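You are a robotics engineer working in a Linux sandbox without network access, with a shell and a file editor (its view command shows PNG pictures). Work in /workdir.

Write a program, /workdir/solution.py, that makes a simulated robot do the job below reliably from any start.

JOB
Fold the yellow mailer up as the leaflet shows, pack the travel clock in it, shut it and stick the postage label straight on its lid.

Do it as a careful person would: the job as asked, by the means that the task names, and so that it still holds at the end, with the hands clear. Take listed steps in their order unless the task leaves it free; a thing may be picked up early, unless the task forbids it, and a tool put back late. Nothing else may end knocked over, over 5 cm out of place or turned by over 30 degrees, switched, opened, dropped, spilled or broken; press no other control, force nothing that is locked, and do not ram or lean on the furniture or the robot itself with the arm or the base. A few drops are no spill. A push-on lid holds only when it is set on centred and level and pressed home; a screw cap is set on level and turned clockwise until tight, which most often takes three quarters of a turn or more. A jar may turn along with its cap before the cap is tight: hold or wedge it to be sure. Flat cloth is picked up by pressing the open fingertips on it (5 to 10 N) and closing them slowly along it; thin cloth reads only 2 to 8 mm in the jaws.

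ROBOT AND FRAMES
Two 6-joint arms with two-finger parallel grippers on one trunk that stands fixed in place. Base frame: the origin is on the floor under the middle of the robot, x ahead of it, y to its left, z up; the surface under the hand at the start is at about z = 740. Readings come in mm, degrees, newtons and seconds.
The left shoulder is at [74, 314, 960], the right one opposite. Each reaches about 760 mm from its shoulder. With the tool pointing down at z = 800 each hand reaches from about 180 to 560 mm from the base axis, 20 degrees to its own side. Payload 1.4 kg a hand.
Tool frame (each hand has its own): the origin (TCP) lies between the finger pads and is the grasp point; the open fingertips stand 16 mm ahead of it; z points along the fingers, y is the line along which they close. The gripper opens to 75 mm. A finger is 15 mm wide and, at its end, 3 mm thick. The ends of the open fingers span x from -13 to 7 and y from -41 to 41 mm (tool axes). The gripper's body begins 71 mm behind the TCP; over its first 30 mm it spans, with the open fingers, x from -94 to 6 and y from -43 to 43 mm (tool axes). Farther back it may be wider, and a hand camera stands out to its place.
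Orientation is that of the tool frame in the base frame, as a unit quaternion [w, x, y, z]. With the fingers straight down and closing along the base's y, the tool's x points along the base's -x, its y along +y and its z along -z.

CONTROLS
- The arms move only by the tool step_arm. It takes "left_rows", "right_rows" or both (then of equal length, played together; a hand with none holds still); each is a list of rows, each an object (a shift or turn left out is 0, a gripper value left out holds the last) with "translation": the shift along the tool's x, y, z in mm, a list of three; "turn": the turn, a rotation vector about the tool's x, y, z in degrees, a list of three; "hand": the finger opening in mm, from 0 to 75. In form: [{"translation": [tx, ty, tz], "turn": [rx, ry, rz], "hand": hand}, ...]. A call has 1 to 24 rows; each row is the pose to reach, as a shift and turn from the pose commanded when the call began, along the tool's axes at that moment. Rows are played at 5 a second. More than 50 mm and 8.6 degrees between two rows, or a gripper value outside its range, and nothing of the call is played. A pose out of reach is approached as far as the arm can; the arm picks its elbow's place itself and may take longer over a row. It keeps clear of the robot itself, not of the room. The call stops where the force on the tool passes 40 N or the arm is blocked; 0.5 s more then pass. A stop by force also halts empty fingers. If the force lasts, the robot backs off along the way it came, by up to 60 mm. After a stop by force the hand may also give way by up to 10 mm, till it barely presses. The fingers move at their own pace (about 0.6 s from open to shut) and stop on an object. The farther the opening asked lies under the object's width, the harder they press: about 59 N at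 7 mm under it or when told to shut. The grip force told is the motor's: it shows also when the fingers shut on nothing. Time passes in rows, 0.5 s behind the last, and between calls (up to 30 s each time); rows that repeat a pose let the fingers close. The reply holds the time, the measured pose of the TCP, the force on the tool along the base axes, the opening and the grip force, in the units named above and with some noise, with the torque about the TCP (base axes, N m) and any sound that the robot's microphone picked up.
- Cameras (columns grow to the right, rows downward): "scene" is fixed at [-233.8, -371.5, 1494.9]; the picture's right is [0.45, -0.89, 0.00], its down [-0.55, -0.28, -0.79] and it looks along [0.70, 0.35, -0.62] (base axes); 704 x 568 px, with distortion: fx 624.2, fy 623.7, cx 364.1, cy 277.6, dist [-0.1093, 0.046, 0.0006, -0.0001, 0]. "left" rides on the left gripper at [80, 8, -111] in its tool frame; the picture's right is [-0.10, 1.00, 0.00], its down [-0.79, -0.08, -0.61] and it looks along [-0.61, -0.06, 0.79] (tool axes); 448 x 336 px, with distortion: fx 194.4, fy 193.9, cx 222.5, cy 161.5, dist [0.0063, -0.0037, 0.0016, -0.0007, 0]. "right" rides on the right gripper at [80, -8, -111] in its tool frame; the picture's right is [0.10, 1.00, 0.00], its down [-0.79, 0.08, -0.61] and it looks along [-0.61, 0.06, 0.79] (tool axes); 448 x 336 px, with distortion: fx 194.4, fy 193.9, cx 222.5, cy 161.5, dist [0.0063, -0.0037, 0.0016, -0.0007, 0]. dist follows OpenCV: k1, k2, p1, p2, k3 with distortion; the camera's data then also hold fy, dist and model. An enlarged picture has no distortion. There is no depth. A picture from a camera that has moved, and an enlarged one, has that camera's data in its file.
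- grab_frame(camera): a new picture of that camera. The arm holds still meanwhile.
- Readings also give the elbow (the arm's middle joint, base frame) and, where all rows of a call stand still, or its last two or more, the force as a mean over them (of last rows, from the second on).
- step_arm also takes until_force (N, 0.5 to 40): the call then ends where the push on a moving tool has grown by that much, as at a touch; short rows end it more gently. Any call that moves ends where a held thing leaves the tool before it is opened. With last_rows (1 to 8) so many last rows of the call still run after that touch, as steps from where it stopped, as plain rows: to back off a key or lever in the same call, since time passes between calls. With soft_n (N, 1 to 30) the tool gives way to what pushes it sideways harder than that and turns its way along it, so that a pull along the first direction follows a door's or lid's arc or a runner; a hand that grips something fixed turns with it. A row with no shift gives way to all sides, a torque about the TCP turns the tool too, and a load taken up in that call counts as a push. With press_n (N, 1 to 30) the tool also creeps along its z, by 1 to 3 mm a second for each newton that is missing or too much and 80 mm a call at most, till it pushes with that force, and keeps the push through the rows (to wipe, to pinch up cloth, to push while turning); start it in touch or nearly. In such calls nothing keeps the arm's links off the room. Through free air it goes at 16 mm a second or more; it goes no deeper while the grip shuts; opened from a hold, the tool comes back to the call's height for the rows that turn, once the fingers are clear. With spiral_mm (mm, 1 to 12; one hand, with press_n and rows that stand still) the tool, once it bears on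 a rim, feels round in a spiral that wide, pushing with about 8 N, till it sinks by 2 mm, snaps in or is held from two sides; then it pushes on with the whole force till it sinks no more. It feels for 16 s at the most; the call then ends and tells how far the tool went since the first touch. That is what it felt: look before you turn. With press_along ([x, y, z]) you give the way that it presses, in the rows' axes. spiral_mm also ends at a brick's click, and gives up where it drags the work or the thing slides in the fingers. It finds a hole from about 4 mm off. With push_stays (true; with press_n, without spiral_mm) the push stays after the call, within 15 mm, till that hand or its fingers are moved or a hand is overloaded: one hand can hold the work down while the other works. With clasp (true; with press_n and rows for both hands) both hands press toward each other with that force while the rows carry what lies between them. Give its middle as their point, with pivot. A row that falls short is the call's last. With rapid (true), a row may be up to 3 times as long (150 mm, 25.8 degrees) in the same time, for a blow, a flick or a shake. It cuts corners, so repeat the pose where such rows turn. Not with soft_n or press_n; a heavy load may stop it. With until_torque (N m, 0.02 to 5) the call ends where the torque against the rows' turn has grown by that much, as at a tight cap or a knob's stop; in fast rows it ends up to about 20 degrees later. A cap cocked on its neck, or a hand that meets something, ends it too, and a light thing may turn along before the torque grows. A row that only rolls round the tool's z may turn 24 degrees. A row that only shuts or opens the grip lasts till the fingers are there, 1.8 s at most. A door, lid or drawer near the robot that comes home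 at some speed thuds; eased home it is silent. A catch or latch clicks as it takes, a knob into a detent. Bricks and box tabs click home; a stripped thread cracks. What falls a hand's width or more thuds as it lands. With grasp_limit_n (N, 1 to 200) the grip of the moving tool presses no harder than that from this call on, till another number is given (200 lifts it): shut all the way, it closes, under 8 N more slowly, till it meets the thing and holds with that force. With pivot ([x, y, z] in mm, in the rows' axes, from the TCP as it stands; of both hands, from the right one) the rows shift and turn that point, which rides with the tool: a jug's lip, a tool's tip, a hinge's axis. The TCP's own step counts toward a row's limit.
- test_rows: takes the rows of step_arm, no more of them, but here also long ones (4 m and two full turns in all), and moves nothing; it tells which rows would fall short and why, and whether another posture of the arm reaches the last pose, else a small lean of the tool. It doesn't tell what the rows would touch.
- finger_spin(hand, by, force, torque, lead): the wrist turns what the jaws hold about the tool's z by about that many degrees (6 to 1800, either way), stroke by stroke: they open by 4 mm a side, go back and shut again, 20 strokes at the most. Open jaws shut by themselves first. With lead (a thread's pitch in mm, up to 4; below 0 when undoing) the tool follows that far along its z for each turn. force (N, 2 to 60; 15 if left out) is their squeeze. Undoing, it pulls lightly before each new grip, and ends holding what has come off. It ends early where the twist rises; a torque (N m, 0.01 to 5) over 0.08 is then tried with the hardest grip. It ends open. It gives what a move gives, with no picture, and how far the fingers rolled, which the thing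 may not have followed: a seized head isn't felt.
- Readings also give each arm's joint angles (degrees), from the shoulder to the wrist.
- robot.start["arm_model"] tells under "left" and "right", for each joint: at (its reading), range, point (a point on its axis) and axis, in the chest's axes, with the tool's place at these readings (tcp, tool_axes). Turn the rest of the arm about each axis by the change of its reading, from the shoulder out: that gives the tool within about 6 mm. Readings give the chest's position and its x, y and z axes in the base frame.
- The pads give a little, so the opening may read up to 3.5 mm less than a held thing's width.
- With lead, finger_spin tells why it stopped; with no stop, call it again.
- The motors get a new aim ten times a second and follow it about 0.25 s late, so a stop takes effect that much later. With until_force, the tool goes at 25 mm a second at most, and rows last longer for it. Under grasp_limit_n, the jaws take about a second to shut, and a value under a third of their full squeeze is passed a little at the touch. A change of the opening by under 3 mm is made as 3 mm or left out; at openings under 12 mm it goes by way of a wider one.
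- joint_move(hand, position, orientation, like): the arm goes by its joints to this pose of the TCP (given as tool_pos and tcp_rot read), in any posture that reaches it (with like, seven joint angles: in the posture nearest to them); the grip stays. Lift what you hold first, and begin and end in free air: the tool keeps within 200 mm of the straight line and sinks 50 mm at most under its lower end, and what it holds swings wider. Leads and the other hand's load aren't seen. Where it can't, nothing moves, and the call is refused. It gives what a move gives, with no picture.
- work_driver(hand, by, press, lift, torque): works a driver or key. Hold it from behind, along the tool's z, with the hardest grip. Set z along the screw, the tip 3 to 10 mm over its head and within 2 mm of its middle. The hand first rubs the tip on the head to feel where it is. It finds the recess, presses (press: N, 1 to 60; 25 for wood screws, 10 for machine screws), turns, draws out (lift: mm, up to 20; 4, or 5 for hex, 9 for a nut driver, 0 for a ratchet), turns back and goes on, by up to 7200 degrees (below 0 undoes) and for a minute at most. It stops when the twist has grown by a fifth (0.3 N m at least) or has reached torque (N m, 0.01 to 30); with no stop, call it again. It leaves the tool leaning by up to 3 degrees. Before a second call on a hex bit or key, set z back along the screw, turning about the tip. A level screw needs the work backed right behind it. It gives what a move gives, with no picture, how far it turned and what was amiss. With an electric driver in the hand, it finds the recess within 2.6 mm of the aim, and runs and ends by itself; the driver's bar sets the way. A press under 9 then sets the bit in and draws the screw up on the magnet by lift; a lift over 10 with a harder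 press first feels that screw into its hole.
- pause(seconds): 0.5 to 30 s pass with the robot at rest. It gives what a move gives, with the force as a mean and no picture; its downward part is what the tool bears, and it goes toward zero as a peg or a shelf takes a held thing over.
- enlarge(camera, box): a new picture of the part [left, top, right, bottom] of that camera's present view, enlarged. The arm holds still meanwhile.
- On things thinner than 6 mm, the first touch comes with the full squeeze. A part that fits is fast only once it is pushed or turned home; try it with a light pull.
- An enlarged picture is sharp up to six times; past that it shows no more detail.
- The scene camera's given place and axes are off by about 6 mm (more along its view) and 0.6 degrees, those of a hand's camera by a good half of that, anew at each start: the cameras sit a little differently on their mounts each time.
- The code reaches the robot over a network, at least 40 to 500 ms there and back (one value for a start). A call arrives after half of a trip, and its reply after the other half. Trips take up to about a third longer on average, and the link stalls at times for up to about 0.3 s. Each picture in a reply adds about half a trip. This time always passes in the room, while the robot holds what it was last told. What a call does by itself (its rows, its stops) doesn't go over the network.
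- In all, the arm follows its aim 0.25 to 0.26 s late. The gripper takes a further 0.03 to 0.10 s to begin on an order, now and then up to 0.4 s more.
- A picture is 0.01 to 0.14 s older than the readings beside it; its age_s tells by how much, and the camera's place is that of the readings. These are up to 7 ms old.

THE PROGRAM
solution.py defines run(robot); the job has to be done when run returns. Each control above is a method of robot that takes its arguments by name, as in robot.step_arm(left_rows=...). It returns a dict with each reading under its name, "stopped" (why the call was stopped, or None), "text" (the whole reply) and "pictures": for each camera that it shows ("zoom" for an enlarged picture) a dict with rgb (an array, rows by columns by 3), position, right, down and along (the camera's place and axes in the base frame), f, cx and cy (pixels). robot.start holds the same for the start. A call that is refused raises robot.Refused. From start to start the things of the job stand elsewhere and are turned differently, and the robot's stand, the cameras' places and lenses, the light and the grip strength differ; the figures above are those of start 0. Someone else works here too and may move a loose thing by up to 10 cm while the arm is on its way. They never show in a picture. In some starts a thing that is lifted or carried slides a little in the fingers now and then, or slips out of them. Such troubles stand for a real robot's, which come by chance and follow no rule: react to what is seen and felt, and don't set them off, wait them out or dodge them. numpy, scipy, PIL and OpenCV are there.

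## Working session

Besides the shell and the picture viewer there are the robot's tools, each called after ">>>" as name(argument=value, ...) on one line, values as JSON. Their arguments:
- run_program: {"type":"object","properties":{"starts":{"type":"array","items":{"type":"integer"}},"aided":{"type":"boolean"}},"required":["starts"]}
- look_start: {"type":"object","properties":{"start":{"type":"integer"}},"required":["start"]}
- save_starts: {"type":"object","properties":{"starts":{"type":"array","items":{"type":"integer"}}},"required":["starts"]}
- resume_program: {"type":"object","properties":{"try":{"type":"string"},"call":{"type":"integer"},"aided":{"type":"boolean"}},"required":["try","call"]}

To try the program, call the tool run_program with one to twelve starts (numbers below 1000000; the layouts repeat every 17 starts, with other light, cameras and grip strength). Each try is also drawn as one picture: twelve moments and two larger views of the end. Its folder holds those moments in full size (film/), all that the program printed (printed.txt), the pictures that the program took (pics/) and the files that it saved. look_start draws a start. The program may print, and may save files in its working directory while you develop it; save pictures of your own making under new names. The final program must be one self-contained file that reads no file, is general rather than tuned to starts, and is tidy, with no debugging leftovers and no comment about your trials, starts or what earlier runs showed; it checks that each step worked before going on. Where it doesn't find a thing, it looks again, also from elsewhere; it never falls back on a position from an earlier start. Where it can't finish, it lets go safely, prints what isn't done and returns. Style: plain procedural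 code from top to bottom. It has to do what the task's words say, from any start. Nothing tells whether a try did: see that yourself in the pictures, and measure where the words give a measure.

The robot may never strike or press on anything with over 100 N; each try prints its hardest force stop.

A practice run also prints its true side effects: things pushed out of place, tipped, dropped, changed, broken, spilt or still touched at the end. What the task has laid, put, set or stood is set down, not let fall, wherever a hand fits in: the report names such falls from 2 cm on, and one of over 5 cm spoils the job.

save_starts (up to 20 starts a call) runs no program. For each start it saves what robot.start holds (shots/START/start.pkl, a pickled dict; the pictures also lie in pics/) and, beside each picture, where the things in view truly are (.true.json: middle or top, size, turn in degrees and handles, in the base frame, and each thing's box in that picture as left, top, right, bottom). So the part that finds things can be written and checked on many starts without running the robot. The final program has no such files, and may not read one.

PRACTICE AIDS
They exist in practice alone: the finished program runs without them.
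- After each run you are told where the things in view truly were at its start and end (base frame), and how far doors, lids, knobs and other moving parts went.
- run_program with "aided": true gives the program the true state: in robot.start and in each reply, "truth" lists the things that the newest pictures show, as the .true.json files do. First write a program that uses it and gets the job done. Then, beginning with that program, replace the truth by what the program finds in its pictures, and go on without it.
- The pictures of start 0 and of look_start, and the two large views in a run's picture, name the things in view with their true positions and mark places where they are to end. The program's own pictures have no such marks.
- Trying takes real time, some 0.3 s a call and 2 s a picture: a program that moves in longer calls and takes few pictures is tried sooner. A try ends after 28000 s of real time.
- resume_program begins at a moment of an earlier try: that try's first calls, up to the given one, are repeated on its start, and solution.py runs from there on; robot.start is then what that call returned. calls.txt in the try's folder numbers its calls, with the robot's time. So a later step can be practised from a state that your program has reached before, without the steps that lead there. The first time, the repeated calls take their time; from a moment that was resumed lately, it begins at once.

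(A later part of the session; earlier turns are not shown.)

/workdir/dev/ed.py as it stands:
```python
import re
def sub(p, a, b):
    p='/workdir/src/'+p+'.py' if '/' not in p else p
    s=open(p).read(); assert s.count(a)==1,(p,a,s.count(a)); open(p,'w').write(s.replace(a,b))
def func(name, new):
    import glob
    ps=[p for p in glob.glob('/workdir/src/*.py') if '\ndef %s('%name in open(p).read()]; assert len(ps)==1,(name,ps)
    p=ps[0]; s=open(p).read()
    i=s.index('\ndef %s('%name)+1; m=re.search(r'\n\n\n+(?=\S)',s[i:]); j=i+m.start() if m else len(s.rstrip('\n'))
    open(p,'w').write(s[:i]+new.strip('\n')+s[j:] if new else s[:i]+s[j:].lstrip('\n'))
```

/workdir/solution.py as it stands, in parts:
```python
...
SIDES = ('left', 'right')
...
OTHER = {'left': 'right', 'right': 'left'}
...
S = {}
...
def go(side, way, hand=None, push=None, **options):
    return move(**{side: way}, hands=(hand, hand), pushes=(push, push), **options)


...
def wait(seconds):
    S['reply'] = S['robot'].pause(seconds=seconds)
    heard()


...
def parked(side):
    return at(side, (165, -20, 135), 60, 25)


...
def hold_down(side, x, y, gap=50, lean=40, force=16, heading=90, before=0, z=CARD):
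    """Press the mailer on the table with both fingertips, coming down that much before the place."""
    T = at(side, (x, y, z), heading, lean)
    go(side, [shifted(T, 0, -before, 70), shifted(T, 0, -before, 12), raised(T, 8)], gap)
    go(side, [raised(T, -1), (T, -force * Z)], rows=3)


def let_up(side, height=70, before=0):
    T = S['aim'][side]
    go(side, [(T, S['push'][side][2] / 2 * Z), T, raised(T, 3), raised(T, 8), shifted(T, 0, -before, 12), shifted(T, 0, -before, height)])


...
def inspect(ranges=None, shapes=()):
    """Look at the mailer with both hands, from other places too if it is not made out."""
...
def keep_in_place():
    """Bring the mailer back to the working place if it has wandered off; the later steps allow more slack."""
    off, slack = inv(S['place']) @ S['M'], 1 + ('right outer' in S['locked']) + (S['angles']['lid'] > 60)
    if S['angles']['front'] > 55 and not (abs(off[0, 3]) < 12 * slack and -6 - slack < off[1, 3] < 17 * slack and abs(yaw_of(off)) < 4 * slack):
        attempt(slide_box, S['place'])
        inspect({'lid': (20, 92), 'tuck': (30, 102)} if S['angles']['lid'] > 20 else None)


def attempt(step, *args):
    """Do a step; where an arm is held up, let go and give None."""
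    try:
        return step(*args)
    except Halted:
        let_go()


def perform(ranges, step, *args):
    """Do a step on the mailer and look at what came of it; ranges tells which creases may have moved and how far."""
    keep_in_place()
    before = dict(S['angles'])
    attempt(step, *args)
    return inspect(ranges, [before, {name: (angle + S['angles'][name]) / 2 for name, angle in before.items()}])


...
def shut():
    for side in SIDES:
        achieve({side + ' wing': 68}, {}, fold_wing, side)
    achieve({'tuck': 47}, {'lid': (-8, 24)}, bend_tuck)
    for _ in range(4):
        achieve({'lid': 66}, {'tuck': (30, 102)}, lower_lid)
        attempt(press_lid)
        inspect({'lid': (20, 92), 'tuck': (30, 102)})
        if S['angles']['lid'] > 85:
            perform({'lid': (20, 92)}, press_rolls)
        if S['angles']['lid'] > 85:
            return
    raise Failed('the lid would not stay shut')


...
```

>>> run_program(starts=[40,60,61,39,36,55], aided=true)

```text
start 40: the program ran to its end; ended at 1171 s after 521 calls; force stops 1, the hardest at 40 N; side effects: none; picture: runs/099_start40/film.png
truly, at the start (base frame, mm): yellow mailer middle [282.0, 45.0, 741.0], turned -92.0 degrees; travel clock middle [341.0, 452.0, 752.0], turned 136.0 degrees; yellow mailer inside top [286.0, 45.0, 743.0], turned -92.0 degrees; postage label middle [366.0, -165.0, 815.0], turned -124.0 degrees; yellow mailer right outer wall middle [278.0, -67.0, 741.0], turned to -0.0 degrees (shut 90.0, open 0.0); yellow mailer right wall top middle [277.0, -94.0, 741.0], turned to 0.0 degrees (shut 90.0, open 0.0); yellow mailer right front ear middle [204.0, -59.0, 741.0], turned to -0.0 degrees (shut 90.0, open 0.0); yellow mailer right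 back ear middle [352.0, -64.0, 741.0], turned to 0.0 degrees (shut 90.0, open 0.0); yellow mailer front wall middle [207.0, 48.0, 741.0], turned to 0.0 degrees (shut 90.0, open 0.0); yellow mailer right inner wall middle [276.0, -121.0, 741.0], turned to 0.0 degrees (shut 90.0, open 0.0); yellow mailer back wall middle [358.0, 42.0, 741.0], turned to -0.0 degrees (shut 90.0, open 0.0); yellow mailer left inner wall middle [289.0, 212.0, 741.0], turned to 0.0 degrees (shut 90.0, open 0.0); yellow mailer left wall top middle [288.0, 185.0, 741.0], turned to -0.0 degrees (shut 90.0, open 0.0); yellow mailer left back ear middle [360.0, 149.0, 741.0], turned to 0.0 degrees (shut 90.0, open 0.0); yellow mailer left outer wall middle [287.0, 158.0, 741.0], turned to -0.0 degrees (shut 90.0, open 0.0); yellow mailer right lid wing middle [429.0, -54.0, 741.0], turned to 0.0 degrees (shut 90.0, open 0.0)
truly, at the end (base frame, mm): yellow mailer middle [369.0, 88.0, 741.0], turned -90.0 degrees; yellow mailer inside top [373.0, 88.0, 743.0], turned -90.0 degrees; postage label middle [367.0, 69.0, 789.0], turned -90.0 degrees; label feeder middle [400.0, -188.0, 777.0], turned -124.0 degrees; yellow mailer left wall top middle [369.0, 173.0, 790.0], turned to 86.2 degrees (shut 90.0, open 0.0); yellow mailer left outer wall middle [369.0, 176.0, 766.0], turned to 89.4 degrees (shut 90.0, open 0.0); yellow mailer left lid wing middle [369.0, 165.0, 770.0], turned to 88.7 degrees (shut 90.0, open 0.0); yellow mailer left inner wall middle [369.0, 169.0, 767.0], turned to 92.9 degrees (shut 90.0, open 0.0); letter box door of flat 8 middle [192.0, -496.0, 1007.0], turned to 0.0 degrees (shut 0.0, open 88.0); letter box lock of flat 7 middle [362.0, -510.0, 990.0], turned to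 0.0 degrees (shut 0.0, open 90.0); yellow mailer right wall top middle [368.0, 3.0, 790.0], turned to 82.0 degrees (shut 90.0, open 0.0); letter flap of flat 8 middle [192.0, -496.0, 1040.0], turned to -0.0 degrees (shut 0.0, open 80.0); yellow mailer lid middle [369.0, 88.0, 787.0], turned to 91.5 degrees (shut 90.0, open 0.0); yellow mailer right outer wall middle [368.0, -1.0, 766.0], turned to 89.5 degrees (shut 90.0, open 0.0); yellow mailer front wall middle [317.0, 88.0, 765.0], turned to 89.4 degrees (shut 90.0, open 0.0); yellow mailer tuck flap middle [320.0, 88.0, 764.0], turned to 87.9 degrees (shut 90.0, open 0.0)
truly, parts that move: yellow mailer right outer wall turns from 90 (shut) to 0 (open) degrees: -0 at the start, -0 to 90.6 on the way, 89.5 at the end; yellow mailer right wall top turns from 90 (shut) to 0 (open) degrees: 0 at the start, 0 to 98.8 on the way, 82 at the end; yellow mailer right front ear turns from 90 (shut) to 0 (open) degrees: -0 at the start, -1.6 to 141.8 on the way, 89.4 at the end; yellow mailer right back ear turns from 90 (shut) to 0 (open) degrees: 0 at the start, -6.8 to 139.5 on the way, 89.4 at the end; yellow mailer front wall turns from 90 (shut) to 0 (open) degrees: 0 at the start, 0 to 135.1 on the way, 89.4 at the end; yellow mailer right inner wall turns from 90 (shut) to 0 (open) degrees: 0 at the start, 0 to 110.6 on the way, 97.1 at the end; yellow mailer back wall turns from 90 (shut) to 0 (open) degrees: -0 at the start, -0 to 91.6 on the way, 91.2 at the end; yellow mailer left inner wall turns from 90 (shut) to 0 (open) degrees: 0 at the start, 0 to 123.1 on the way, 92.9 at the end
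The mailer is folded, packed, shut and labelled.

start 60: the program ran to its end; ended at 1172 s after 511 calls; force stops 0; side effects: none; picture: runs/099_start60/film.png
truly, at the start (base frame, mm): yellow mailer middle [428.0, -49.0, 741.0], turned -89.0 degrees; travel clock middle [496.0, 345.0, 752.0], turned 95.0 degrees; yellow mailer inside top [432.0, -49.0, 743.0], turned -89.0 degrees; postage label middle [583.0, -326.0, 815.0], turned -109.0 degrees; letter box lock of flat 8 middle [292.0, -610.0, 990.0], turned to 0.0 degrees (shut 0.0, open 90.0); letter box door of flat 8 middle [392.0, -596.0, 1007.0], turned to 0.0 degrees (shut 0.0, open 88.0); letter flap of flat 8 middle [392.0, -596.0, 1040.0], turned to -0.0 degrees (shut 0.0, open 80.0); yellow mailer left front ear middle [351.0, 56.0, 741.0], turned to -0.0 degrees (shut 90.0, open 0.0); yellow mailer left inner wall middle [424.0, 117.0, 741.0], turned to 0.0 degrees (shut 90.0, open 0.0); yellow mailer left wall top middle [425.0, 91.0, 741.0], turned to -0.0 degrees (shut 90.0, open 0.0); yellow mailer left outer wall middle [425.0, 64.0, 741.0], turned to -0.0 degrees (shut 90.0, open 0.0); letter box door of flat 6 middle [392.0, -596.0, 1132.0], turned to 0.0 degrees (shut 0.0, open 88.0); yellow mailer front wall middle [353.0, -51.0, 741.0], turned to 0.0 degrees (shut 90.0, open 0.0); yellow mailer left back ear middle [499.0, 60.0, 741.0], turned to 0.0 degrees (shut 90.0, open 0.0); letter box lock of flat 7 middle [562.0, -610.0, 990.0], turned to 0.0 degrees (shut 0.0, open 90.0); yellow mailer back wall middle [503.0, -47.0, 741.0], turned to -0.0 degrees (shut 90.0, open 0.0)
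truly, at the end (base frame, mm): yellow mailer middle [390.0, 52.0, 741.0], turned -89.0 degrees; yellow mailer inside top [394.0, 52.0, 743.0], turned -89.0 degrees; postage label middle [391.0, 29.0, 789.0], turned -89.0 degrees; yellow mailer left wall top middle [389.0, 137.0, 790.0], turned to 90.3 degrees (shut 90.0, open 0.0); yellow mailer left outer wall middle [389.0, 140.0, 766.0], turned to 89.4 degrees (shut 90.0, open 0.0); yellow mailer left lid wing middle [389.0, 129.0, 770.0], turned to 88.6 degrees (shut 90.0, open 0.0); yellow mailer left inner wall middle [389.0, 133.0, 766.0], turned to 88.9 degrees (shut 90.0, open 0.0); yellow mailer right wall top middle [392.0, -33.0, 789.0], turned to 94.4 degrees (shut 90.0, open 0.0); yellow mailer right outer wall middle [392.0, -37.0, 766.0], turned to 89.4 degrees (shut 90.0, open 0.0); yellow mailer right lid wing middle [392.0, -25.0, 770.0], turned to 88.6 degrees (shut 90.0, open 0.0); yellow mailer right inner wall middle [392.0, -29.0, 766.0], turned to 84.7 degrees (shut 90.0, open 0.0); yellow mailer right back ear middle [421.0, -33.0, 764.0], turned to 89.4 degrees (shut 90.0, open 0.0); yellow mailer lid middle [391.0, 52.0, 787.0], turned to 91.5 degrees (shut 90.0, open 0.0); yellow mailer front wall middle [339.0, 51.0, 765.0], turned to 89.3 degrees (shut 90.0, open 0.0); yellow mailer tuck flap middle [342.0, 51.0, 764.0], turned to 88.0 degrees (shut 90.0, open 0.0); yellow mailer back wall middle [441.0, 53.0, 766.0], turned to 91.2 degrees (shut 90.0, open 0.0)
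truly, parts that move: letter box lock of flat 8 turns from 0 (shut) to 90 (open) degrees: 0 at the start, 0 to 0 on the way, 0 at the end; letter box door of flat 8 turns from 0 (shut) to 88 (open) degrees: 0 at the start, 0 to 0 on the way, 0 at the end; letter flap of flat 8 turns from 0 (shut) to 80 (open) degrees: -0 at the start, -0 to -0 on the way, -0 at the end; yellow mailer left front ear turns from 90 (shut) to 0 (open) degrees: -0 at the start, -2.3 to 141.7 on the way, 89.4 at the end; yellow mailer left inner wall turns from 90 (shut) to 0 (open) degrees: 0 at the start, 0 to 122.8 on the way, 88.9 at the end; yellow mailer left wall top turns from 90 (shut) to 0 (open) degrees: -0 at the start, -0.1 to 91.3 on the way, 90.3 at the end; yellow mailer left outer wall turns from 90 (shut) to 0 (open) degrees: -0 at the start, -0 to 93.7 on the way, 89.4 at the end; letter box door of flat 6 turns from 0 (shut) to 88 (open) degrees: 0 at the start, 0 to 0 on the way, 0 at the end
The mailer is folded, packed, shut and labelled.

start 61: the program ran to its end; ended at 1059 s after 515 calls; force stops 0; side effects: none; picture: runs/099_start61/film.png
truly, at the start (base frame, mm): yellow mailer middle [270.0, 215.0, 741.0], turned -96.0 degrees; travel clock middle [319.0, 456.0, 752.0], turned 26.0 degrees; yellow mailer inside top [274.0, 215.0, 743.0], turned -96.0 degrees; postage label middle [411.0, -120.0, 815.0], turned -87.0 degrees; yellow mailer right inner wall middle [252.0, 50.0, 741.0], turned to 0.0 degrees (shut 90.0, open 0.0); yellow mailer right wall top middle [255.0, 76.0, 741.0], turned to 0.0 degrees (shut 90.0, open 0.0); yellow mailer left inner wall middle [288.0, 381.0, 741.0], turned to 0.0 degrees (shut 90.0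, open 0.0); yellow mailer right outer wall middle [258.0, 103.0, 741.0], turned to -0.0 degrees (shut 90.0, open 0.0); yellow mailer left wall top middle [285.0, 354.0, 741.0], turned to -0.0 degrees (shut 90.0, open 0.0); yellow mailer right back ear middle [332.0, 101.0, 741.0], turned to 0.0 degrees (shut 90.0, open 0.0); yellow mailer left outer wall middle [282.0, 327.0, 741.0], turned to -0.0 degrees (shut 90.0, open 0.0); yellow mailer left back ear middle [355.0, 314.0, 741.0], turned to 0.0 degrees (shut 90.0, open 0.0); yellow mailer right front ear middle [185.0, 117.0, 741.0], turned to -0.0 degrees (shut 90.0, open 0.0); yellow mailer left front ear middle [208.0, 329.0, 741.0], turned to -0.0 degrees (shut 90.0, open 0.0); yellow mailer right lid wing middle [410.0, 106.0, 741.0], turned to 0.0 degrees (shut 90.0, open 0.0); yellow mailer left lid wing middle [430.0, 293.0, 741.0], turned to 0.0 degrees (shut 90.0, open 0.0)
truly, at the end (base frame, mm): yellow mailer middle [378.0, 90.0, 741.0], turned -88.0 degrees; yellow mailer inside top [382.0, 90.0, 743.0], turned -88.0 degrees; postage label middle [379.0, 72.0, 789.0], turned -88.0 degrees; yellow mailer left wall top middle [376.0, 175.0, 789.0], turned to 93.6 degrees (shut 90.0, open 0.0); letter box door of flat 8 middle [192.0, -446.0, 1007.0], turned to 0.0 degrees (shut 0.0, open 88.0); letter flap of flat 8 middle [192.0, -446.0, 1040.0], turned to -0.0 degrees (shut 0.0, open 80.0); yellow mailer left outer wall middle [376.0, 179.0, 766.0], turned to 89.4 degrees (shut 90.0, open 0.0); yellow mailer left lid wing middle [376.0, 168.0, 770.0], turned to 88.6 degrees (shut 90.0, open 0.0); yellow mailer left inner wall middle [376.0, 172.0, 766.0], turned to 85.6 degrees (shut 90.0,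 open 0.0); letter box door of flat 7 middle [462.0, -446.0, 1007.0], turned to 0.0 degrees (shut 0.0, open 88.0); label feeder middle [452.0, -118.0, 777.0], turned -87.0 degrees; letter flap of flat 7 middle [462.0, -446.0, 1040.0], turned to -0.0 degrees (shut 0.0, open 80.0); letter box door of flat 6 middle [192.0, -446.0, 1132.0], turned to 0.0 degrees (shut 0.0, open 88.0); yellow mailer lid middle [379.0, 90.0, 787.0], turned to 91.5 degrees (shut 90.0, open 0.0); letter box door of flat 5 middle [462.0, -446.0, 1132.0], turned to 0.0 degrees (shut 0.0, open 88.0); yellow mailer right wall top middle [381.0, 5.0, 789.0], turned to 94.8 degrees (shut 90.0, open 0.0)
truly, parts that move: yellow mailer right inner wall turns from 90 (shut) to 0 (open) degrees: 0 at the start, 0 to 106.4 on the way, 84.3 at the end; yellow mailer right wall top turns from 90 (shut) to 0 (open) degrees: 0 at the start, 0 to 95 on the way, 94.8 at the end; yellow mailer left inner wall turns from 90 (shut) to 0 (open) degrees: 0 at the start, 0 to 121.3 on the way, 85.6 at the end; yellow mailer right outer wall turns from 90 (shut) to 0 (open) degrees: -0 at the start, -0 to 90.7 on the way, 89.4 at the end; yellow mailer left wall top turns from 90 (shut) to 0 (open) degrees: -0 at the start, -0.1 to 95 on the way, 93.6 at the end; yellow mailer right back ear turns from 90 (shut) to 0 (open) degrees: 0 at the start, -6.8 to 137.2 on the way, 89.4 at the end; yellow mailer left outer wall turns from 90 (shut) to 0 (open) degrees: -0 at the start, -0.1 to 92.2 on the way, 89.4 at the end; yellow mailer left back ear turns from 90 (shut) to 0 (open) degrees: 0 at the start, -6.8 to 128.4 on the way, 89.4 at the end
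The mailer is folded, packed, shut and labelled.

start 39: the program ran to its end; ended at 1162 s after 543 calls; force stops 0; side effects: none; picture: runs/099_start39/film.png
truly, at the start (base frame, mm): yellow mailer middle [317.0, 93.0, 741.0], turned -110.0 degrees; travel clock middle [331.0, 342.0, 752.0], turned 95.0 degrees; yellow mailer inside top [321.0, 91.0, 743.0], turned -110.0 degrees; postage label middle [385.0, -232.0, 815.0], turned -67.0 degrees; yellow mailer right wall top middle [270.0, -39.0, 741.0], turned to 0.0 degrees (shut 90.0, open 0.0); yellow mailer right outer wall middle [280.0, -13.0, 741.0], turned to -0.0 degrees (shut 90.0, open 0.0); yellow mailer right inner wall middle [262.0, -64.0, 741.0], turned to 0.0 degrees (shut 90.0, open 0.0); yellow mailer right front ear middle [212.0, 17.0, 741.0], turned to -0.0 degrees (shut 90.0, open 0.0); yellow mailer right back ear middle [351.0, -33.0, 741.0], turned to 0.0 degrees (shut 90.0, open 0.0); yellow mailer front wall middle [246.0, 118.0, 741.0], turned to 0.0 degrees (shut 90.0, open 0.0); yellow mailer back wall middle [389.0, 67.0, 741.0], turned to -0.0 degrees (shut 90.0, open 0.0); yellow mailer right lid wing middle [428.0, -46.0, 741.0], turned to 0.0 degrees (shut 90.0, open 0.0); yellow mailer left front ear middle [283.0, 218.0, 741.0], turned to -0.0 degrees (shut 90.0, open 0.0); yellow mailer left wall top middle [364.0, 224.0, 741.0], turned to -0.0 degrees (shut 90.0, open 0.0); yellow mailer left outer wall middle [355.0, 199.0, 741.0], turned to -0.0 degrees (shut 90.0, open 0.0); yellow mailer left inner wall middle [373.0, 249.0, 741.0], turned to 0.0 degrees (shut 90.0, open 0.0)
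truly, at the end (base frame, mm): yellow mailer middle [383.0, 72.0, 741.0], turned -88.0 degrees; yellow mailer inside top [387.0, 72.0, 743.0], turned -88.0 degrees; postage label middle [384.0, 50.0, 789.0], turned -89.0 degrees; label feeder middle [423.0, -216.0, 777.0], turned -67.0 degrees; yellow mailer left wall top middle [380.0, 157.0, 790.0], turned to 90.3 degrees (shut 90.0, open 0.0); yellow mailer left outer wall middle [380.0, 161.0, 766.0], turned to 89.4 degrees (shut 90.0, open 0.0); yellow mailer left lid wing middle [381.0, 149.0, 770.0], turned to 88.6 degrees (shut 90.0, open 0.0); yellow mailer left inner wall middle [380.0, 153.0, 766.0], turned to 88.8 degrees (shut 90.0, open 0.0); yellow mailer right wall top middle [386.0, -13.0, 789.0], turned to 94.6 degrees (shut 90.0, open 0.0); yellow mailer right outer wall middle [386.0, -16.0, 766.0], turned to 89.4 degrees (shut 90.0, open 0.0); yellow mailer right lid wing middle [386.0, -5.0, 770.0], turned to 88.6 degrees (shut 90.0, open 0.0); yellow mailer right inner wall middle [386.0, -9.0, 766.0], turned to 84.6 degrees (shut 90.0, open 0.0); yellow mailer right back ear middle [415.0, -12.0, 764.0], turned to 89.4 degrees (shut 90.0, open 0.0); yellow mailer lid middle [384.0, 72.0, 787.0], turned to 91.5 degrees (shut 90.0, open 0.0); yellow mailer front wall middle [331.0, 70.0, 765.0], turned to 89.3 degrees (shut 90.0, open 0.0); yellow mailer tuck flap middle [334.0, 70.0, 764.0], turned to 87.9 degrees (shut 90.0, open 0.0)
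truly, parts that move: yellow mailer right wall top turns from 90 (shut) to 0 (open) degrees: 0 at the start, 0 to 98.9 on the way, 94.6 at the end; yellow mailer right outer wall turns from 90 (shut) to 0 (open) degrees: -0 at the start, -0 to 90.5 on the way, 89.4 at the end; yellow mailer right inner wall turns from 90 (shut) to 0 (open) degrees: 0 at the start, 0 to 109.1 on the way, 84.6 at the end; yellow mailer right front ear turns from 90 (shut) to 0 (open) degrees: -0 at the start, -1.4 to 144.1 on the way, 89.4 at the end; yellow mailer right back ear turns from 90 (shut) to 0 (open) degrees: 0 at the start, -6.8 to 134.2 on the way, 89.4 at the end; yellow mailer front wall turns from 90 (shut) to 0 (open) degrees: 0 at the start, 0 to 134.8 on the way, 89.3 at the end; yellow mailer back wall turns from 90 (shut) to 0 (open) degrees: -0 at the start, -0 to 91.6 on the way, 91.2 at the end; yellow mailer right lid wing turns from 90 (shut) to 0 (open) degrees: 0 at the start, -2.7 to 142.4 on the way, 88.6 at the end
The mailer is folded, packed, shut and labelled.

start 36: the program ran to its end; ended at 1281 s after 526 calls; force stops 0; side effects: none; picture: runs/099_start36/film.png
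truly, at the start (base frame, mm): yellow mailer middle [453.0, -25.0, 741.0], turned -84.0 degrees; travel clock middle [529.0, 404.0, 752.0], turned -66.0 degrees; yellow mailer inside top [457.0, -25.0, 743.0], turned -84.0 degrees; postage label middle [553.0, -321.0, 815.0], turned -61.0 degrees; yellow mailer right front ear middle [392.0, -140.0, 741.0], turned to -0.0 degrees (shut 90.0, open 0.0); yellow mailer front wall middle [379.0, -34.0, 741.0], turned to 0.0 degrees (shut 90.0, open 0.0); yellow mailer right outer wall middle [466.0, -137.0, 741.0], turned to -0.0 degrees (shut 90.0, open 0.0); yellow mailer right wall top middle [469.0, -164.0, 741.0], turned to 0.0 degrees (shut 90.0, open 0.0); yellow mailer right inner wall middle [472.0, -191.0, 741.0], turned to 0.0 degrees (shut 90.0, open 0.0); yellow mailer left front ear middle [368.0, 73.0, 741.0], turned to -0.0 degrees (shut 90.0, open 0.0); yellow mailer right back ear middle [539.0, -123.0, 741.0], turned to 0.0 degrees (shut 90.0, open 0.0); yellow mailer back wall middle [529.0, -17.0, 741.0], turned to -0.0 degrees (shut 90.0, open 0.0); yellow mailer left outer wall middle [441.0, 87.0, 741.0], turned to -0.0 degrees (shut 90.0, open 0.0); yellow mailer left wall top middle [438.0, 114.0, 741.0], turned to -0.0 degrees (shut 90.0, open 0.0); yellow mailer left inner wall middle [435.0, 140.0, 741.0], turned to 0.0 degrees (shut 90.0, open 0.0); yellow mailer left back ear middle [515.0, 89.0, 741.0], turned to 0.0 degrees (shut 90.0, open 0.0)
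truly, at the end (base frame, mm): yellow mailer middle [373.0, 51.0, 741.0], turned -92.0 degrees; yellow mailer inside top [377.0, 51.0, 743.0], turned -92.0 degrees; postage label middle [373.0, 30.0, 789.0], turned -93.0 degrees; yellow mailer left wall top middle [376.0, 136.0, 789.0], turned to 93.6 degrees (shut 90.0, open 0.0); yellow mailer right wall top middle [369.0, -34.0, 789.0], turned to 93.8 degrees (shut 90.0, open 0.0); yellow mailer left outer wall middle [376.0, 139.0, 766.0], turned to 89.4 degrees (shut 90.0, open 0.0); yellow mailer left lid wing middle [376.0, 128.0, 770.0], turned to 88.6 degrees (shut 90.0, open 0.0); yellow mailer left inner wall middle [376.0, 132.0, 766.0], turned to 85.5 degrees (shut 90.0, open 0.0); yellow mailer right outer wall middle [369.0, -37.0, 766.0], turned to 89.4 degrees (shut 90.0, open 0.0); yellow mailer right lid wing middle [370.0, -26.0, 770.0], turned to 88.6 degrees (shut 90.0, open 0.0); yellow mailer right inner wall middle [369.0, -30.0, 766.0], turned to 85.3 degrees (shut 90.0, open 0.0); yellow mailer right back ear middle [398.0, -35.0, 764.0], turned to 89.4 degrees (shut 90.0, open 0.0); letter box lock of flat 8 middle [292.0, -560.0, 990.0], turned to 0.0 degrees (shut 0.0, open 90.0); yellow mailer lid middle [373.0, 51.0, 787.0], turned to 91.5 degrees (shut 90.0, open 0.0); letter box door of flat 8 middle [392.0, -546.0, 1007.0], turned to 0.0 degrees (shut 0.0, open 88.0); yellow mailer front wall middle [321.0, 53.0, 765.0], turned to 89.4 degrees (shut 90.0, open 0.0)
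truly, parts that move: yellow mailer right front ear turns from 90 (shut) to 0 (open) degrees: -0 at the start, -1.9 to 140.3 on the way, 89.4 at the end; yellow mailer front wall turns from 90 (shut) to 0 (open) degrees: 0 at the start, 0 to 135.2 on the way, 89.4 at the end; yellow mailer right outer wall turns from 90 (shut) to 0 (open) degrees: -0 at the start, -0 to 90.5 on the way, 89.4 at the end; yellow mailer right wall top turns from 90 (shut) to 0 (open) degrees: 0 at the start, 0 to 98.8 on the way, 93.8 at the end; yellow mailer right inner wall turns from 90 (shut) to 0 (open) degrees: 0 at the start, 0 to 109 on the way, 85.3 at the end; yellow mailer left front ear turns from 90 (shut) to 0 (open) degrees: -0 at the start, -1.9 to 141.4 on the way, 89.4 at the end; yellow mailer right back ear turns from 90 (shut) to 0 (open) degrees: 0 at the start, -6.8 to 135 on the way, 89.4 at the end; yellow mailer back wall turns from 90 (shut) to 0 (open) degrees: -0 at the start, -0 to 91.6 on the way, 91.2 at the end
The mailer is folded, packed, shut and labelled.

start 55: the program ran to its end; ended at 1066 s after 507 calls; force stops 0; side effects: none; picture: runs/099_start55/film.png
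truly, at the start (base frame, mm): yellow mailer middle [437.0, 10.0, 741.0], turned -120.0 degrees; travel clock middle [442.0, 261.0, 752.0], turned 127.0 degrees; yellow mailer inside top [440.0, 8.0, 743.0], turned -120.0 degrees; postage label middle [559.0, -329.0, 815.0], turned -101.0 degrees; letter box door of flat 8 middle [342.0, -646.0, 1007.0], turned to 0.0 degrees (shut 0.0, open 88.0); letter box door of flat 6 middle [342.0, -646.0, 1132.0], turned to 0.0 degrees (shut 0.0, open 88.0); letter box lock of flat 7 middle [512.0, -660.0, 990.0], turned to 0.0 degrees (shut 0.0, open 90.0); letter box door of flat 7 middle [612.0, -646.0, 1007.0], turned to 0.0 degrees (shut 0.0, open 88.0); letter flap of flat 7 middle [612.0, -646.0, 1040.0], turned to -0.0 degrees (shut 0.0, open 80.0); label feeder middle [599.0, -336.0, 777.0], turned -101.0 degrees; yellow mailer right inner wall middle [354.0, -134.0, 741.0], turned to 0.0 degrees (shut 90.0, open 0.0); yellow mailer left front ear middle [426.0, 140.0, 741.0], turned to -0.0 degrees (shut 90.0, open 0.0); yellow mailer right wall top middle [367.0, -111.0, 741.0], turned to 0.0 degrees (shut 90.0, open 0.0); letter box door of flat 5 middle [612.0, -646.0, 1132.0], turned to 0.0 degrees (shut 0.0, open 88.0); yellow mailer right back ear middle [448.0, -119.0, 741.0], turned to 0.0 degrees (shut 90.0, open 0.0)
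truly, at the end (base frame, mm): yellow mailer middle [387.0, 7.0, 741.0], turned -91.0 degrees; yellow mailer inside top [391.0, 7.0, 743.0], turned -91.0 degrees; postage label middle [385.0, -11.0, 789.0], turned -92.0 degrees; yellow mailer right wall top middle [385.0, -78.0, 789.0], turned to 94.4 degrees (shut 90.0, open 0.0); yellow mailer right outer wall middle [385.0, -81.0, 766.0], turned to 89.4 degrees (shut 90.0, open 0.0); yellow mailer right lid wing middle [386.0, -70.0, 770.0], turned to 88.6 degrees (shut 90.0, open 0.0); yellow mailer right inner wall middle [385.0, -74.0, 766.0], turned to 84.7 degrees (shut 90.0, open 0.0); yellow mailer right back ear middle [414.0, -78.0, 764.0], turned to 89.4 degrees (shut 90.0, open 0.0); yellow mailer left wall top middle [389.0, 93.0, 789.0], turned to 93.4 degrees (shut 90.0, open 0.0); yellow mailer lid middle [388.0, 7.0, 787.0], turned to 91.5 degrees (shut 90.0, open 0.0); yellow mailer front wall middle [335.0, 9.0, 765.0], turned to 89.3 degrees (shut 90.0, open 0.0); yellow mailer tuck flap middle [338.0, 8.0, 764.0], turned to 88.0 degrees (shut 90.0, open 0.0); yellow mailer left outer wall middle [389.0, 96.0, 766.0], turned to 89.4 degrees (shut 90.0, open 0.0); yellow mailer left inner wall middle [389.0, 89.0, 766.0], turned to 85.7 degrees (shut 90.0, open 0.0); yellow mailer left lid wing middle [389.0, 85.0, 770.0], turned to 88.6 degrees (shut 90.0, open 0.0); yellow mailer back wall middle [438.0, 6.0, 766.0], turned to 91.2 degrees (shut 90.0, open 0.0)
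truly, parts that move: letter box door of flat 8 turns from 0 (shut) to 88 (open) degrees: 0 at the start, 0 to 0 on the way, 0 at the end; letter box door of flat 6 turns from 0 (shut) to 88 (open) degrees: 0 at the start, 0 to 0 on the way, 0 at the end; letter box lock of flat 7 turns from 0 (shut) to 90 (open) degrees: 0 at the start, 0 to 0 on the way, 0 at the end; letter box door of flat 7 turns from 0 (shut) to 88 (open) degrees: 0 at the start, 0 to 0 on the way, 0 at the end; letter flap of flat 7 turns from 0 (shut) to 80 (open) degrees: -0 at the start, -0 to -0 on the way, -0 at the end; yellow mailer right inner wall turns from 90 (shut) to 0 (open) degrees: 0 at the start, 0 to 112.2 on the way, 84.7 at the end; yellow mailer left front ear turns from 90 (shut) to 0 (open) degrees: -0 at the start, -2.1 to 140.6 on the way, 89.4 at the end; yellow mailer right wall top turns from 90 (shut) to 0 (open) degrees: 0 at the start, 0 to 94.8 on the way, 94.4 at the end
The mailer is folded, packed, shut and labelled.
```

```bash
cd /workdir; cat > st <<'E'
#!/usr/bin/env python3
"""./st run: per start the repeated stages, places and any stop or contact message."""
import sys,glob,re,collections
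for d in sorted(glob.glob('/workdir/runs/%03d_*'%int(sys.argv[1]))):
    N=open(d+'/notes.txt').read()
    c=collections.Counter(m[1].strip() for m in re.finditer(r'^== (\D+)',N,re.M))
    print(d[-8:],{k:n for k,n in c.items() if n>1+(k in('calibrate','seat_tab left')) and k!='inspect'},['%.0f/%.0f>%.0f'%tuple(float(x) for x in (m[1],m[2],m[3])) for m in re.finditer(r'^place \S+ (\S+) (\S+) \S+ (\S+)',N,re.M)])
    for l in N.split('\n'):
        if re.search('leant|blocked|passed its limit|out of reach|thud|bump|struck',l): print('    ',re.sub(r' e\([^)]*\)| o[\d.]+|stops so far: \d+, the hardest at \d+ N','',l)[:260])
E
chmod +x st; ./st 99; sed -n '/^def press_rolls/,/^$/p' src/h_shut.py
```

```text
_start36 {'fold_ears left': 2} ['7/210>50', '13/210>50']
_start39 {'take_clock': 2, 'slide_box': 3, 'fold_ears left': 2} ['106/78>106', '123/119>123']
_start40 {'slide_box': 4} ['174/194>174', '169/185>169']
     #470 t1065 L(-82 -1 50) f(0 0 1) R(163 -19 138) f(-1 1 -3)  |    stopped in row 6 (left hand): the force on the tool passed its limit at 40 N (the readings are from after the stop); the commanded pose is now the measured one
_start55 {'slide_box': 2} ['-23/7>7', '-19/-2>0']
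_start60 {'slide_box': 2} ['-46/154>50', '-22/149>50']
_start61 {'slide_box': 3} ['215/199>193', '222/198>193']
def press_rolls():
    """Press the tops of the rolled side walls level, which sets their inner walls right down on the floor."""
    for side in SIDES:
        go(OTHER[side], parked(OTHER[side]))
        hold_down(side, 85, 0, 24, 4, 19, z=52)
        wait(2)
        let_up(side)
```

```bash
cd /workdir && ./seg 99 40 466 472 170; for s in 61 55; do n=$(grep -m1 "== press_lid" runs/099_start$s/notes.txt | awk '{print $3}'); ./seg 99 $s $((n+5)) $((n+13)) 150; done; ls runs | tail -12 | head -4; sed -n 468,471p runs/099_start40/calls.txt | cut -c1-200
```

```text
#468 L(-111 -40 128) e(1 1 1) f(0 0 0) o74.8 R(163 -20 138) e(-2 0 3) f(0 0 -1) o75.1 | 
#469 L(-85 -2 58) e(0 -2 -2) f(0 0 1) o23.8 | 
#470 L(-82 -1 50) e(3 -1 -2) f(0 0 1) o23.8 R(163 -19 138) e(-2 1 3) f(-1 1 -3) o75.1 | STOP row 6 (left hand): the force on the tool passed its limit at 40 N (the readin
#471 L(-81 -1 50) e(1 0 0) f(0 0 0) o23.8 |
#472 R(162 -17 142) e(-1 3 4) f(0 0 -2) o75.1 |
#466 L(-85 0 61) e(0 0 1) f(0 0 0) o24.5 | 
#467 L(-85 0 49) e(0 0 -3) f(0 -1 -17) o24.3 | lt=94 li=86 
#468 | 
#469 L(-84 1 122) e(1 1 0) f(0 0 0) o24.5 | 
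#470 L(-165 -19 134) e(0 1 -1) f(0 0 1) o24.5 | 
#471 R(85 -1 60) e(0 -1 0) f(0 0 0) o23.9 | 
#472 R(84 -2 46) e(-1 -2 -6) f(0 0 -17) o23.9 | rt=95 ri=84 
#473 | 
#474 R(85 1 124) e(0 1 2) f(0 0 -1) o23.9 M 380 90 742 y-89 t0 | 
#456 L(-85 0 60) e(0 0 0) f(0 0 0) o24.2 | 
#457 L(-85 -1 48) e(0 -1 -4) f(0 0 -17) o24.2 | lt=95 li=86 
#458 | 
#459 L(-85 2 120) e(0 2 -2) f(0 0 1) o24.2 | 
#460 L(-164 -19 135) e(1 1 0) f(0 0 0) o24.2 | 
#461 R(85 0 60) e(0 0 0) f(0 0 0) o23.9 | 
#462 R(85 -2 49) e(0 -2 -3) f(0 0 -18) o23.9 | ri=85 
#463 | 
#464 R(84 1 122) e(-1 1 0) f(0 0 0) o23.9 | 
096_start43
096_start47
096_start58
096_start60
468 1059.7 s step_arm
469 1062.7 s step_arm
470 1064.8 s step_arm
471 1066.9 s step_arm
```

```bash
cd /workdir && python3 - <<'E'
import sys; sys.path.insert(0,'dev')
from ed import *
func('press_rolls','''def press_roll(side):
    """Press the top of a rolled side wall level, which sets its inner wall right down on the floor."""
    go(OTHER[side], parked(OTHER[side]))
    hold_down(side, 85, 0, 24, 4, 18, z=52)
    wait(2)
    let_up(side)
''')
sub('j_main',"""        if S['angles']['lid'] > 85:
            perform({'lid': (20, 92)}, press_rolls)
""","""        if S['angles']['lid'] > 85:
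            keep_in_place()
            for side in SIDES:
                attempt(press_roll, side)
            inspect({'lid': (20, 92)})
""")
E
./dry t | grep -E "slab|hands|short|table|Error|seconds"; ./fin; python3 dev/unused.py | head -3; wc -l solution.py; grep -nE "note\(|heard|planned|keep\(|open\(|pickle|truth" solution.py | head; cp solution.py final_v2.py; rm -rf src_bak8; cp -r src src_bak8; python3 -c "print([(s,s%17) for s in (217,213,210,214,209,211,206,204,207,215,219,220)])"
```

```text
raise_walls:89 perform:37 attempt:28 break_creases:184 !lboard=28 !lshort=-3
close_sides:123 turn_ears_in:103 perform:37 attempt:28 fold_ears:283 twist_wing:202 !l:lw=-4 !lshort=-2
seconds 708.4
1897 lines; longest 144
unused top ['run'] dups []
['M', 'adrift', 'aim', 'angles', 'cal', 'caught', 'chest', 'clicks', 'cmd', 'edge', 'hand', 'lag', 'lags', 'locked', 'model', 'mount', 'place', 'push', 'q', 'reply', 'robot', 'way']
["# What is known at present: the arms' calibration, aims and last readings, the mailer's pose 'M' and its creases' 'angles'.", '# ---------------------------------------------------------------- geometry', '# ---------------------------------------------------------------- arms', '# The soft wrist joints trail the others, so they are commanded ahead by this share of a row.', "# An arm's calibration: joint offsets, base pose, camera mount, sag per N m, link stretch.", '# ---------------------------------------------------------------- cameras', '# ---------------------------------------------------------------- the mailer', "# The mailer's frame: origin under the middle of its floor, x to the right, y toward the lid.", '# ---------------------------------------------------------------- calibration', "# ----------------------------------------------------------------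 following the mailer's shape", '# ---------------------------------------------------------------- folding', '# A crease springs back the less, the longer it is held.', '# ---------------------------------------------------------------- shutting', '# ---------------------------------------------------------------- the clock and the label', '# ---------------------------------------------------------------- the job']
1896 solution.py
[(217, 13), (213, 9), (210, 6), (214, 10), (209, 5), (211, 7), (206, 2), (204, 0), (207, 3), (215, 11), (219, 15), (220, 16)]
```

>>> run_program(starts=[217,213,210,214,209,211,206,204,207,215,219,220], aided=false)

```text
start 217: the program ran to its end; ended at 1263 s after 571 calls; force stops 0; side effects: none; picture: runs/100_start217/film.png
truly, at the start (base frame, mm): yellow mailer middle [302.0, 71.0, 741.0], turned -58.0 degrees; travel clock middle [356.0, 421.0, 752.0], turned -19.0 degrees; yellow mailer inside top [305.0, 73.0, 743.0], turned -58.0 degrees; postage label middle [390.0, -255.0, 815.0], turned -78.0 degrees; letter box door of flat 8 middle [242.0, -496.0, 1007.0], turned to 0.0 degrees (shut 0.0, open 88.0); letter flap of flat 8 middle [242.0, -496.0, 1040.0], turned to -0.0 degrees (shut 0.0, open 80.0); letter box lock of flat 7 middle [412.0, -510.0, 990.0], turned to 0.0 degrees (shut 0.0, open 90.0); letter box door of flat 6 middle [242.0, -496.0, 1132.0], turned to 0.0 degrees (shut 0.0, open 88.0); letter box lock of flat 5 middle [412.0, -510.0, 1115.0], turned to 0.0 degrees (shut 0.0, open 90.0); letter flap of flat 6 middle [242.0, -496.0, 1165.0], turned to -0.0 degrees (shut 0.0, open 80.0); letter box door of flat 7 middle [512.0, -496.0, 1007.0], turned to 0.0 degrees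 (shut 0.0, open 88.0); letter flap of flat 7 middle [512.0, -496.0, 1040.0], turned to -0.0 degrees (shut 0.0, open 80.0); yellow mailer left back ear middle [309.0, 201.0, 741.0], turned to 0.0 degrees (shut 90.0, open 0.0); yellow mailer left outer wall middle [243.0, 167.0, 741.0], turned to -0.0 degrees (shut 90.0, open 0.0); yellow mailer left wall top middle [228.0, 190.0, 741.0], turned to -0.0 degrees (shut 90.0, open 0.0); yellow mailer left inner wall middle [214.0, 212.0, 741.0], turned to -0.0 degrees (shut 90.0, open 0.0)
truly, at the end (base frame, mm): yellow mailer middle [382.0, 64.0, 741.0], turned -90.0 degrees; yellow mailer inside top [386.0, 64.0, 743.0], turned -90.0 degrees; postage label middle [383.0, 42.0, 789.0], turned -90.0 degrees; label feeder middle [430.0, -246.0, 777.0], turned -78.0 degrees; yellow mailer left wall top middle [382.0, 149.0, 789.0], turned to 92.8 degrees (shut 90.0, open 0.0); yellow mailer left outer wall middle [382.0, 152.0, 766.0], turned to 89.4 degrees (shut 90.0, open 0.0); letter box door of flat 8 middle [242.0, -496.0, 1007.0], turned to 0.0 degrees (shut 0.0, open 88.0); yellow mailer right wall top middle [383.0, -22.0, 789.0], turned to 94.8 degrees (shut 90.0, open 0.0); yellow mailer left lid wing middle [382.0, 141.0, 770.0], turned to 88.6 degrees (shut 90.0, open 0.0); yellow mailer left inner wall middle [382.0, 145.0, 766.0], turned to 86.3 degrees (shut 90.0, open 0.0); letter flap of flat 8 middle [242.0, -496.0, 1040.0], turned to -0.0 degrees (shut 0.0, open 80.0); yellow mailer right outer wall middle [383.0, -25.0, 766.0], turned to 89.4 degrees (shut 90.0, open 0.0); yellow mailer right lid wing middle [383.0, -14.0, 770.0], turned to 88.6 degrees (shut 90.0, open 0.0); yellow mailer right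 inner wall middle [383.0, -18.0, 766.0], turned to 84.4 degrees (shut 90.0, open 0.0); letter box lock of flat 7 middle [412.0, -510.0, 990.0], turned to 0.0 degrees (shut 0.0, open 90.0); yellow mailer right back ear middle [412.0, -21.0, 764.0], turned to 89.4 degrees (shut 90.0, open 0.0)
truly, parts that move: letter box door of flat 8 turns from 0 (shut) to 88 (open) degrees: 0 at the start, 0 to 0 on the way, 0 at the end; letter flap of flat 8 turns from 0 (shut) to 80 (open) degrees: -0 at the start, -0 to -0 on the way, -0 at the end; letter box lock of flat 7 turns from 0 (shut) to 90 (open) degrees: 0 at the start, 0 to 0 on the way, 0 at the end; letter box door of flat 6 turns from 0 (shut) to 88 (open) degrees: 0 at the start, 0 to 0 on the way, 0 at the end; letter box lock of flat 5 turns from 0 (shut) to 90 (open) degrees: 0 at the start, 0 to 0 on the way, 0 at the end; letter flap of flat 6 turns from 0 (shut) to 80 (open) degrees: -0 at the start, -0 to -0 on the way, -0 at the end; letter box door of flat 7 turns from 0 (shut) to 88 (open) degrees: 0 at the start, 0 to 0 on the way, 0 at the end; letter flap of flat 7 turns from 0 (shut) to 80 (open) degrees: -0 at the start, -0 to -0 on the way, -0 at the end
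The mailer is folded, packed, shut and labelled.

start 213: the program ran to its end; ended at 1301 s after 544 calls; force stops 0; side effects: none; picture: runs/100_start213/film.png
truly, at the start (base frame, mm): yellow mailer middle [428.0, -49.0, 741.0], turned -89.0 degrees; travel clock middle [496.0, 345.0, 752.0], turned 95.0 degrees; yellow mailer inside top [432.0, -49.0, 743.0], turned -89.0 degrees; postage label middle [583.0, -326.0, 815.0], turned -109.0 degrees; letter box lock of flat 8 middle [292.0, -610.0, 990.0], turned to 0.0 degrees (shut 0.0, open 90.0); letter box door of flat 8 middle [392.0, -596.0, 1007.0], turned to 0.0 degrees (shut 0.0, open 88.0); letter flap of flat 8 middle [392.0, -596.0, 1040.0], turned to -0.0 degrees (shut 0.0, open 80.0); yellow mailer left front ear middle [351.0, 56.0, 741.0], turned to -0.0 degrees (shut 90.0, open 0.0); yellow mailer left inner wall middle [424.0, 117.0, 741.0], turned to 0.0 degrees (shut 90.0, open 0.0); yellow mailer left wall top middle [425.0, 91.0, 741.0], turned to -0.0 degrees (shut 90.0, open 0.0); yellow mailer left outer wall middle [425.0, 64.0, 741.0], turned to -0.0 degrees (shut 90.0, open 0.0); yellow mailer front wall middle [353.0, -51.0, 741.0], turned to 0.0 degrees (shut 90.0, open 0.0); yellow mailer left back ear middle [499.0, 60.0, 741.0], turned to 0.0 degrees (shut 90.0, open 0.0); yellow mailer back wall middle [503.0, -47.0, 741.0], turned to -0.0 degrees (shut 90.0, open 0.0); letter box lock of flat 7 middle [562.0, -610.0, 990.0], turned to 0.0 degrees (shut 0.0, open 90.0); yellow mailer left lid wing middle [576.0, 49.0, 741.0], turned to 0.0 degrees (shut 90.0, open 0.0)
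truly, at the end (base frame, mm): yellow mailer middle [386.0, 45.0, 741.0], turned -93.0 degrees; yellow mailer inside top [390.0, 44.0, 743.0], turned -93.0 degrees; postage label middle [386.0, 24.0, 789.0], turned -93.0 degrees; yellow mailer left wall top middle [390.0, 130.0, 789.0], turned to 93.5 degrees (shut 90.0, open 0.0); yellow mailer right wall top middle [382.0, -41.0, 789.0], turned to 94.7 degrees (shut 90.0, open 0.0); yellow mailer left outer wall middle [391.0, 133.0, 766.0], turned to 89.4 degrees (shut 90.0, open 0.0); yellow mailer right outer wall middle [382.0, -44.0, 766.0], turned to 89.4 degrees (shut 90.0, open 0.0); yellow mailer left lid wing middle [390.0, 122.0, 770.0], turned to 88.6 degrees (shut 90.0, open 0.0); yellow mailer left inner wall middle [390.0, 126.0, 766.0], turned to 85.6 degrees (shut 90.0, open 0.0); yellow mailer right lid wing middle [382.0, -33.0, 770.0], turned to 88.6 degrees (shut 90.0, open 0.0); yellow mailer right inner wall middle [382.0, -37.0, 766.0], turned to 84.4 degrees (shut 90.0, open 0.0); yellow mailer right back ear middle [411.0, -42.0, 764.0], turned to 89.4 degrees (shut 90.0, open 0.0); yellow mailer lid middle [387.0, 45.0, 787.0], turned to 91.4 degrees (shut 90.0, open 0.0); yellow mailer front wall middle [334.0, 47.0, 765.0], turned to 89.3 degrees (shut 90.0, open 0.0); yellow mailer tuck flap middle [337.0, 47.0, 764.0], turned to 88.1 degrees (shut 90.0, open 0.0); yellow mailer back wall middle [437.0, 42.0, 766.0], turned to 91.2 degrees (shut 90.0, open 0.0)
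truly, parts that move: letter box lock of flat 8 turns from 0 (shut) to 90 (open) degrees: 0 at the start, 0 to 0 on the way, 0 at the end; letter box door of flat 8 turns from 0 (shut) to 88 (open) degrees: 0 at the start, 0 to 0 on the way, 0 at the end; letter flap of flat 8 turns from 0 (shut) to 80 (open) degrees: -0 at the start, -0 to -0 on the way, -0 at the end; yellow mailer left front ear turns from 90 (shut) to 0 (open) degrees: -0 at the start, -1.8 to 146 on the way, 89.4 at the end; yellow mailer left inner wall turns from 90 (shut) to 0 (open) degrees: 0 at the start, 0 to 121.6 on the way, 85.6 at the end; yellow mailer left wall top turns from 90 (shut) to 0 (open) degrees: -0 at the start, -0.1 to 95 on the way, 93.5 at the end; yellow mailer left outer wall turns from 90 (shut) to 0 (open) degrees: -0 at the start, -0 to 93.9 on the way, 89.4 at the end; yellow mailer front wall turns from 90 (shut) to 0 (open) degrees: 0 at the start, 0 to 135.2 on the way, 89.3 at the end
The mailer is folded, packed, shut and labelled.

start 210: the program ran to its end; ended at 959 s after 408 calls; force stops 0; side effects: none; picture: runs/100_start210/film.png
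truly, at the start (base frame, mm): yellow mailer middle [282.0, 45.0, 741.0], turned -92.0 degrees; travel clock middle [341.0, 452.0, 752.0], turned 136.0 degrees; yellow mailer inside top [286.0, 45.0, 743.0], turned -92.0 degrees; postage label middle [366.0, -165.0, 815.0], turned -124.0 degrees; yellow mailer right outer wall middle [278.0, -67.0, 741.0], turned to -0.0 degrees (shut 90.0, open 0.0); yellow mailer right wall top middle [277.0, -94.0, 741.0], turned to 0.0 degrees (shut 90.0, open 0.0); yellow mailer right front ear middle [204.0, -59.0, 741.0], turned to -0.0 degrees (shut 90.0, open 0.0); yellow mailer right back ear middle [352.0, -64.0, 741.0], turned to 0.0 degrees (shut 90.0, open 0.0); yellow mailer left inner wall middle [289.0, 212.0, 741.0], turned to 0.0 degrees (shut 90.0, open 0.0); yellow mailer right inner wall middle [276.0, -121.0, 741.0], turned to 0.0 degrees (shut 90.0, open 0.0); yellow mailer front wall middle [207.0, 48.0, 741.0], turned to 0.0 degrees (shut 90.0, open 0.0); yellow mailer back wall middle [358.0, 42.0, 741.0], turned to -0.0 degrees (shut 90.0, open 0.0); yellow mailer left wall top middle [288.0, 185.0, 741.0], turned to -0.0 degrees (shut 90.0, open 0.0); yellow mailer left outer wall middle [287.0, 158.0, 741.0], turned to -0.0 degrees (shut 90.0, open 0.0); yellow mailer left back ear middle [360.0, 149.0, 741.0], turned to 0.0 degrees (shut 90.0, open 0.0); yellow mailer right lid wing middle [429.0, -54.0, 741.0], turned to 0.0 degrees (shut 90.0, open 0.0)
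truly, at the end (base frame, mm): yellow mailer middle [298.0, 168.0, 741.0], turned -163.0 degrees; travel clock middle [409.0, 243.0, 752.0], turned 22.0 degrees; yellow mailer inside top [300.0, 164.0, 743.0], turned -163.0 degrees; postage label middle [366.0, -165.0, 815.0], turned -124.0 degrees; yellow mailer tuck flap middle [313.0, 118.0, 910.0], turned to -1.4 degrees (shut 90.0, open 0.0); label feeder middle [400.0, -188.0, 777.0], turned -124.0 degrees; yellow mailer front wall middle [283.0, 217.0, 765.0], turned to 90.5 degrees (shut 90.0, open 0.0); yellow mailer left wall top middle [380.0, 193.0, 790.0], turned to 82.5 degrees (shut 90.0, open 0.0); yellow mailer lid middle [313.0, 119.0, 839.0], turned to -0.8 degrees (shut 90.0, open 0.0); yellow mailer left lid wing middle [403.0, 147.0, 841.0], turned to 3.2 degrees (shut 90.0, open 0.0); yellow mailer left inner wall middle [376.0, 192.0, 767.0], turned to 96.6 degrees (shut 90.0, open 0.0); yellow mailer left outer wall middle [383.0, 194.0, 766.0], turned to 89.5 degrees (shut 90.0, open 0.0); yellow mailer right wall top middle [217.0, 143.0, 789.0], turned to 91.9 degrees (shut 90.0, open 0.0); yellow mailer right lid wing middle [223.0, 92.0, 841.0], turned to 1.4 degrees (shut 90.0, open 0.0); yellow mailer right inner wall middle [221.0, 144.0, 766.0], turned to 87.2 degrees (shut 90.0, open 0.0); yellow mailer right outer wall middle [214.0, 142.0, 766.0], turned to 89.4 degrees (shut 90.0, open 0.0)
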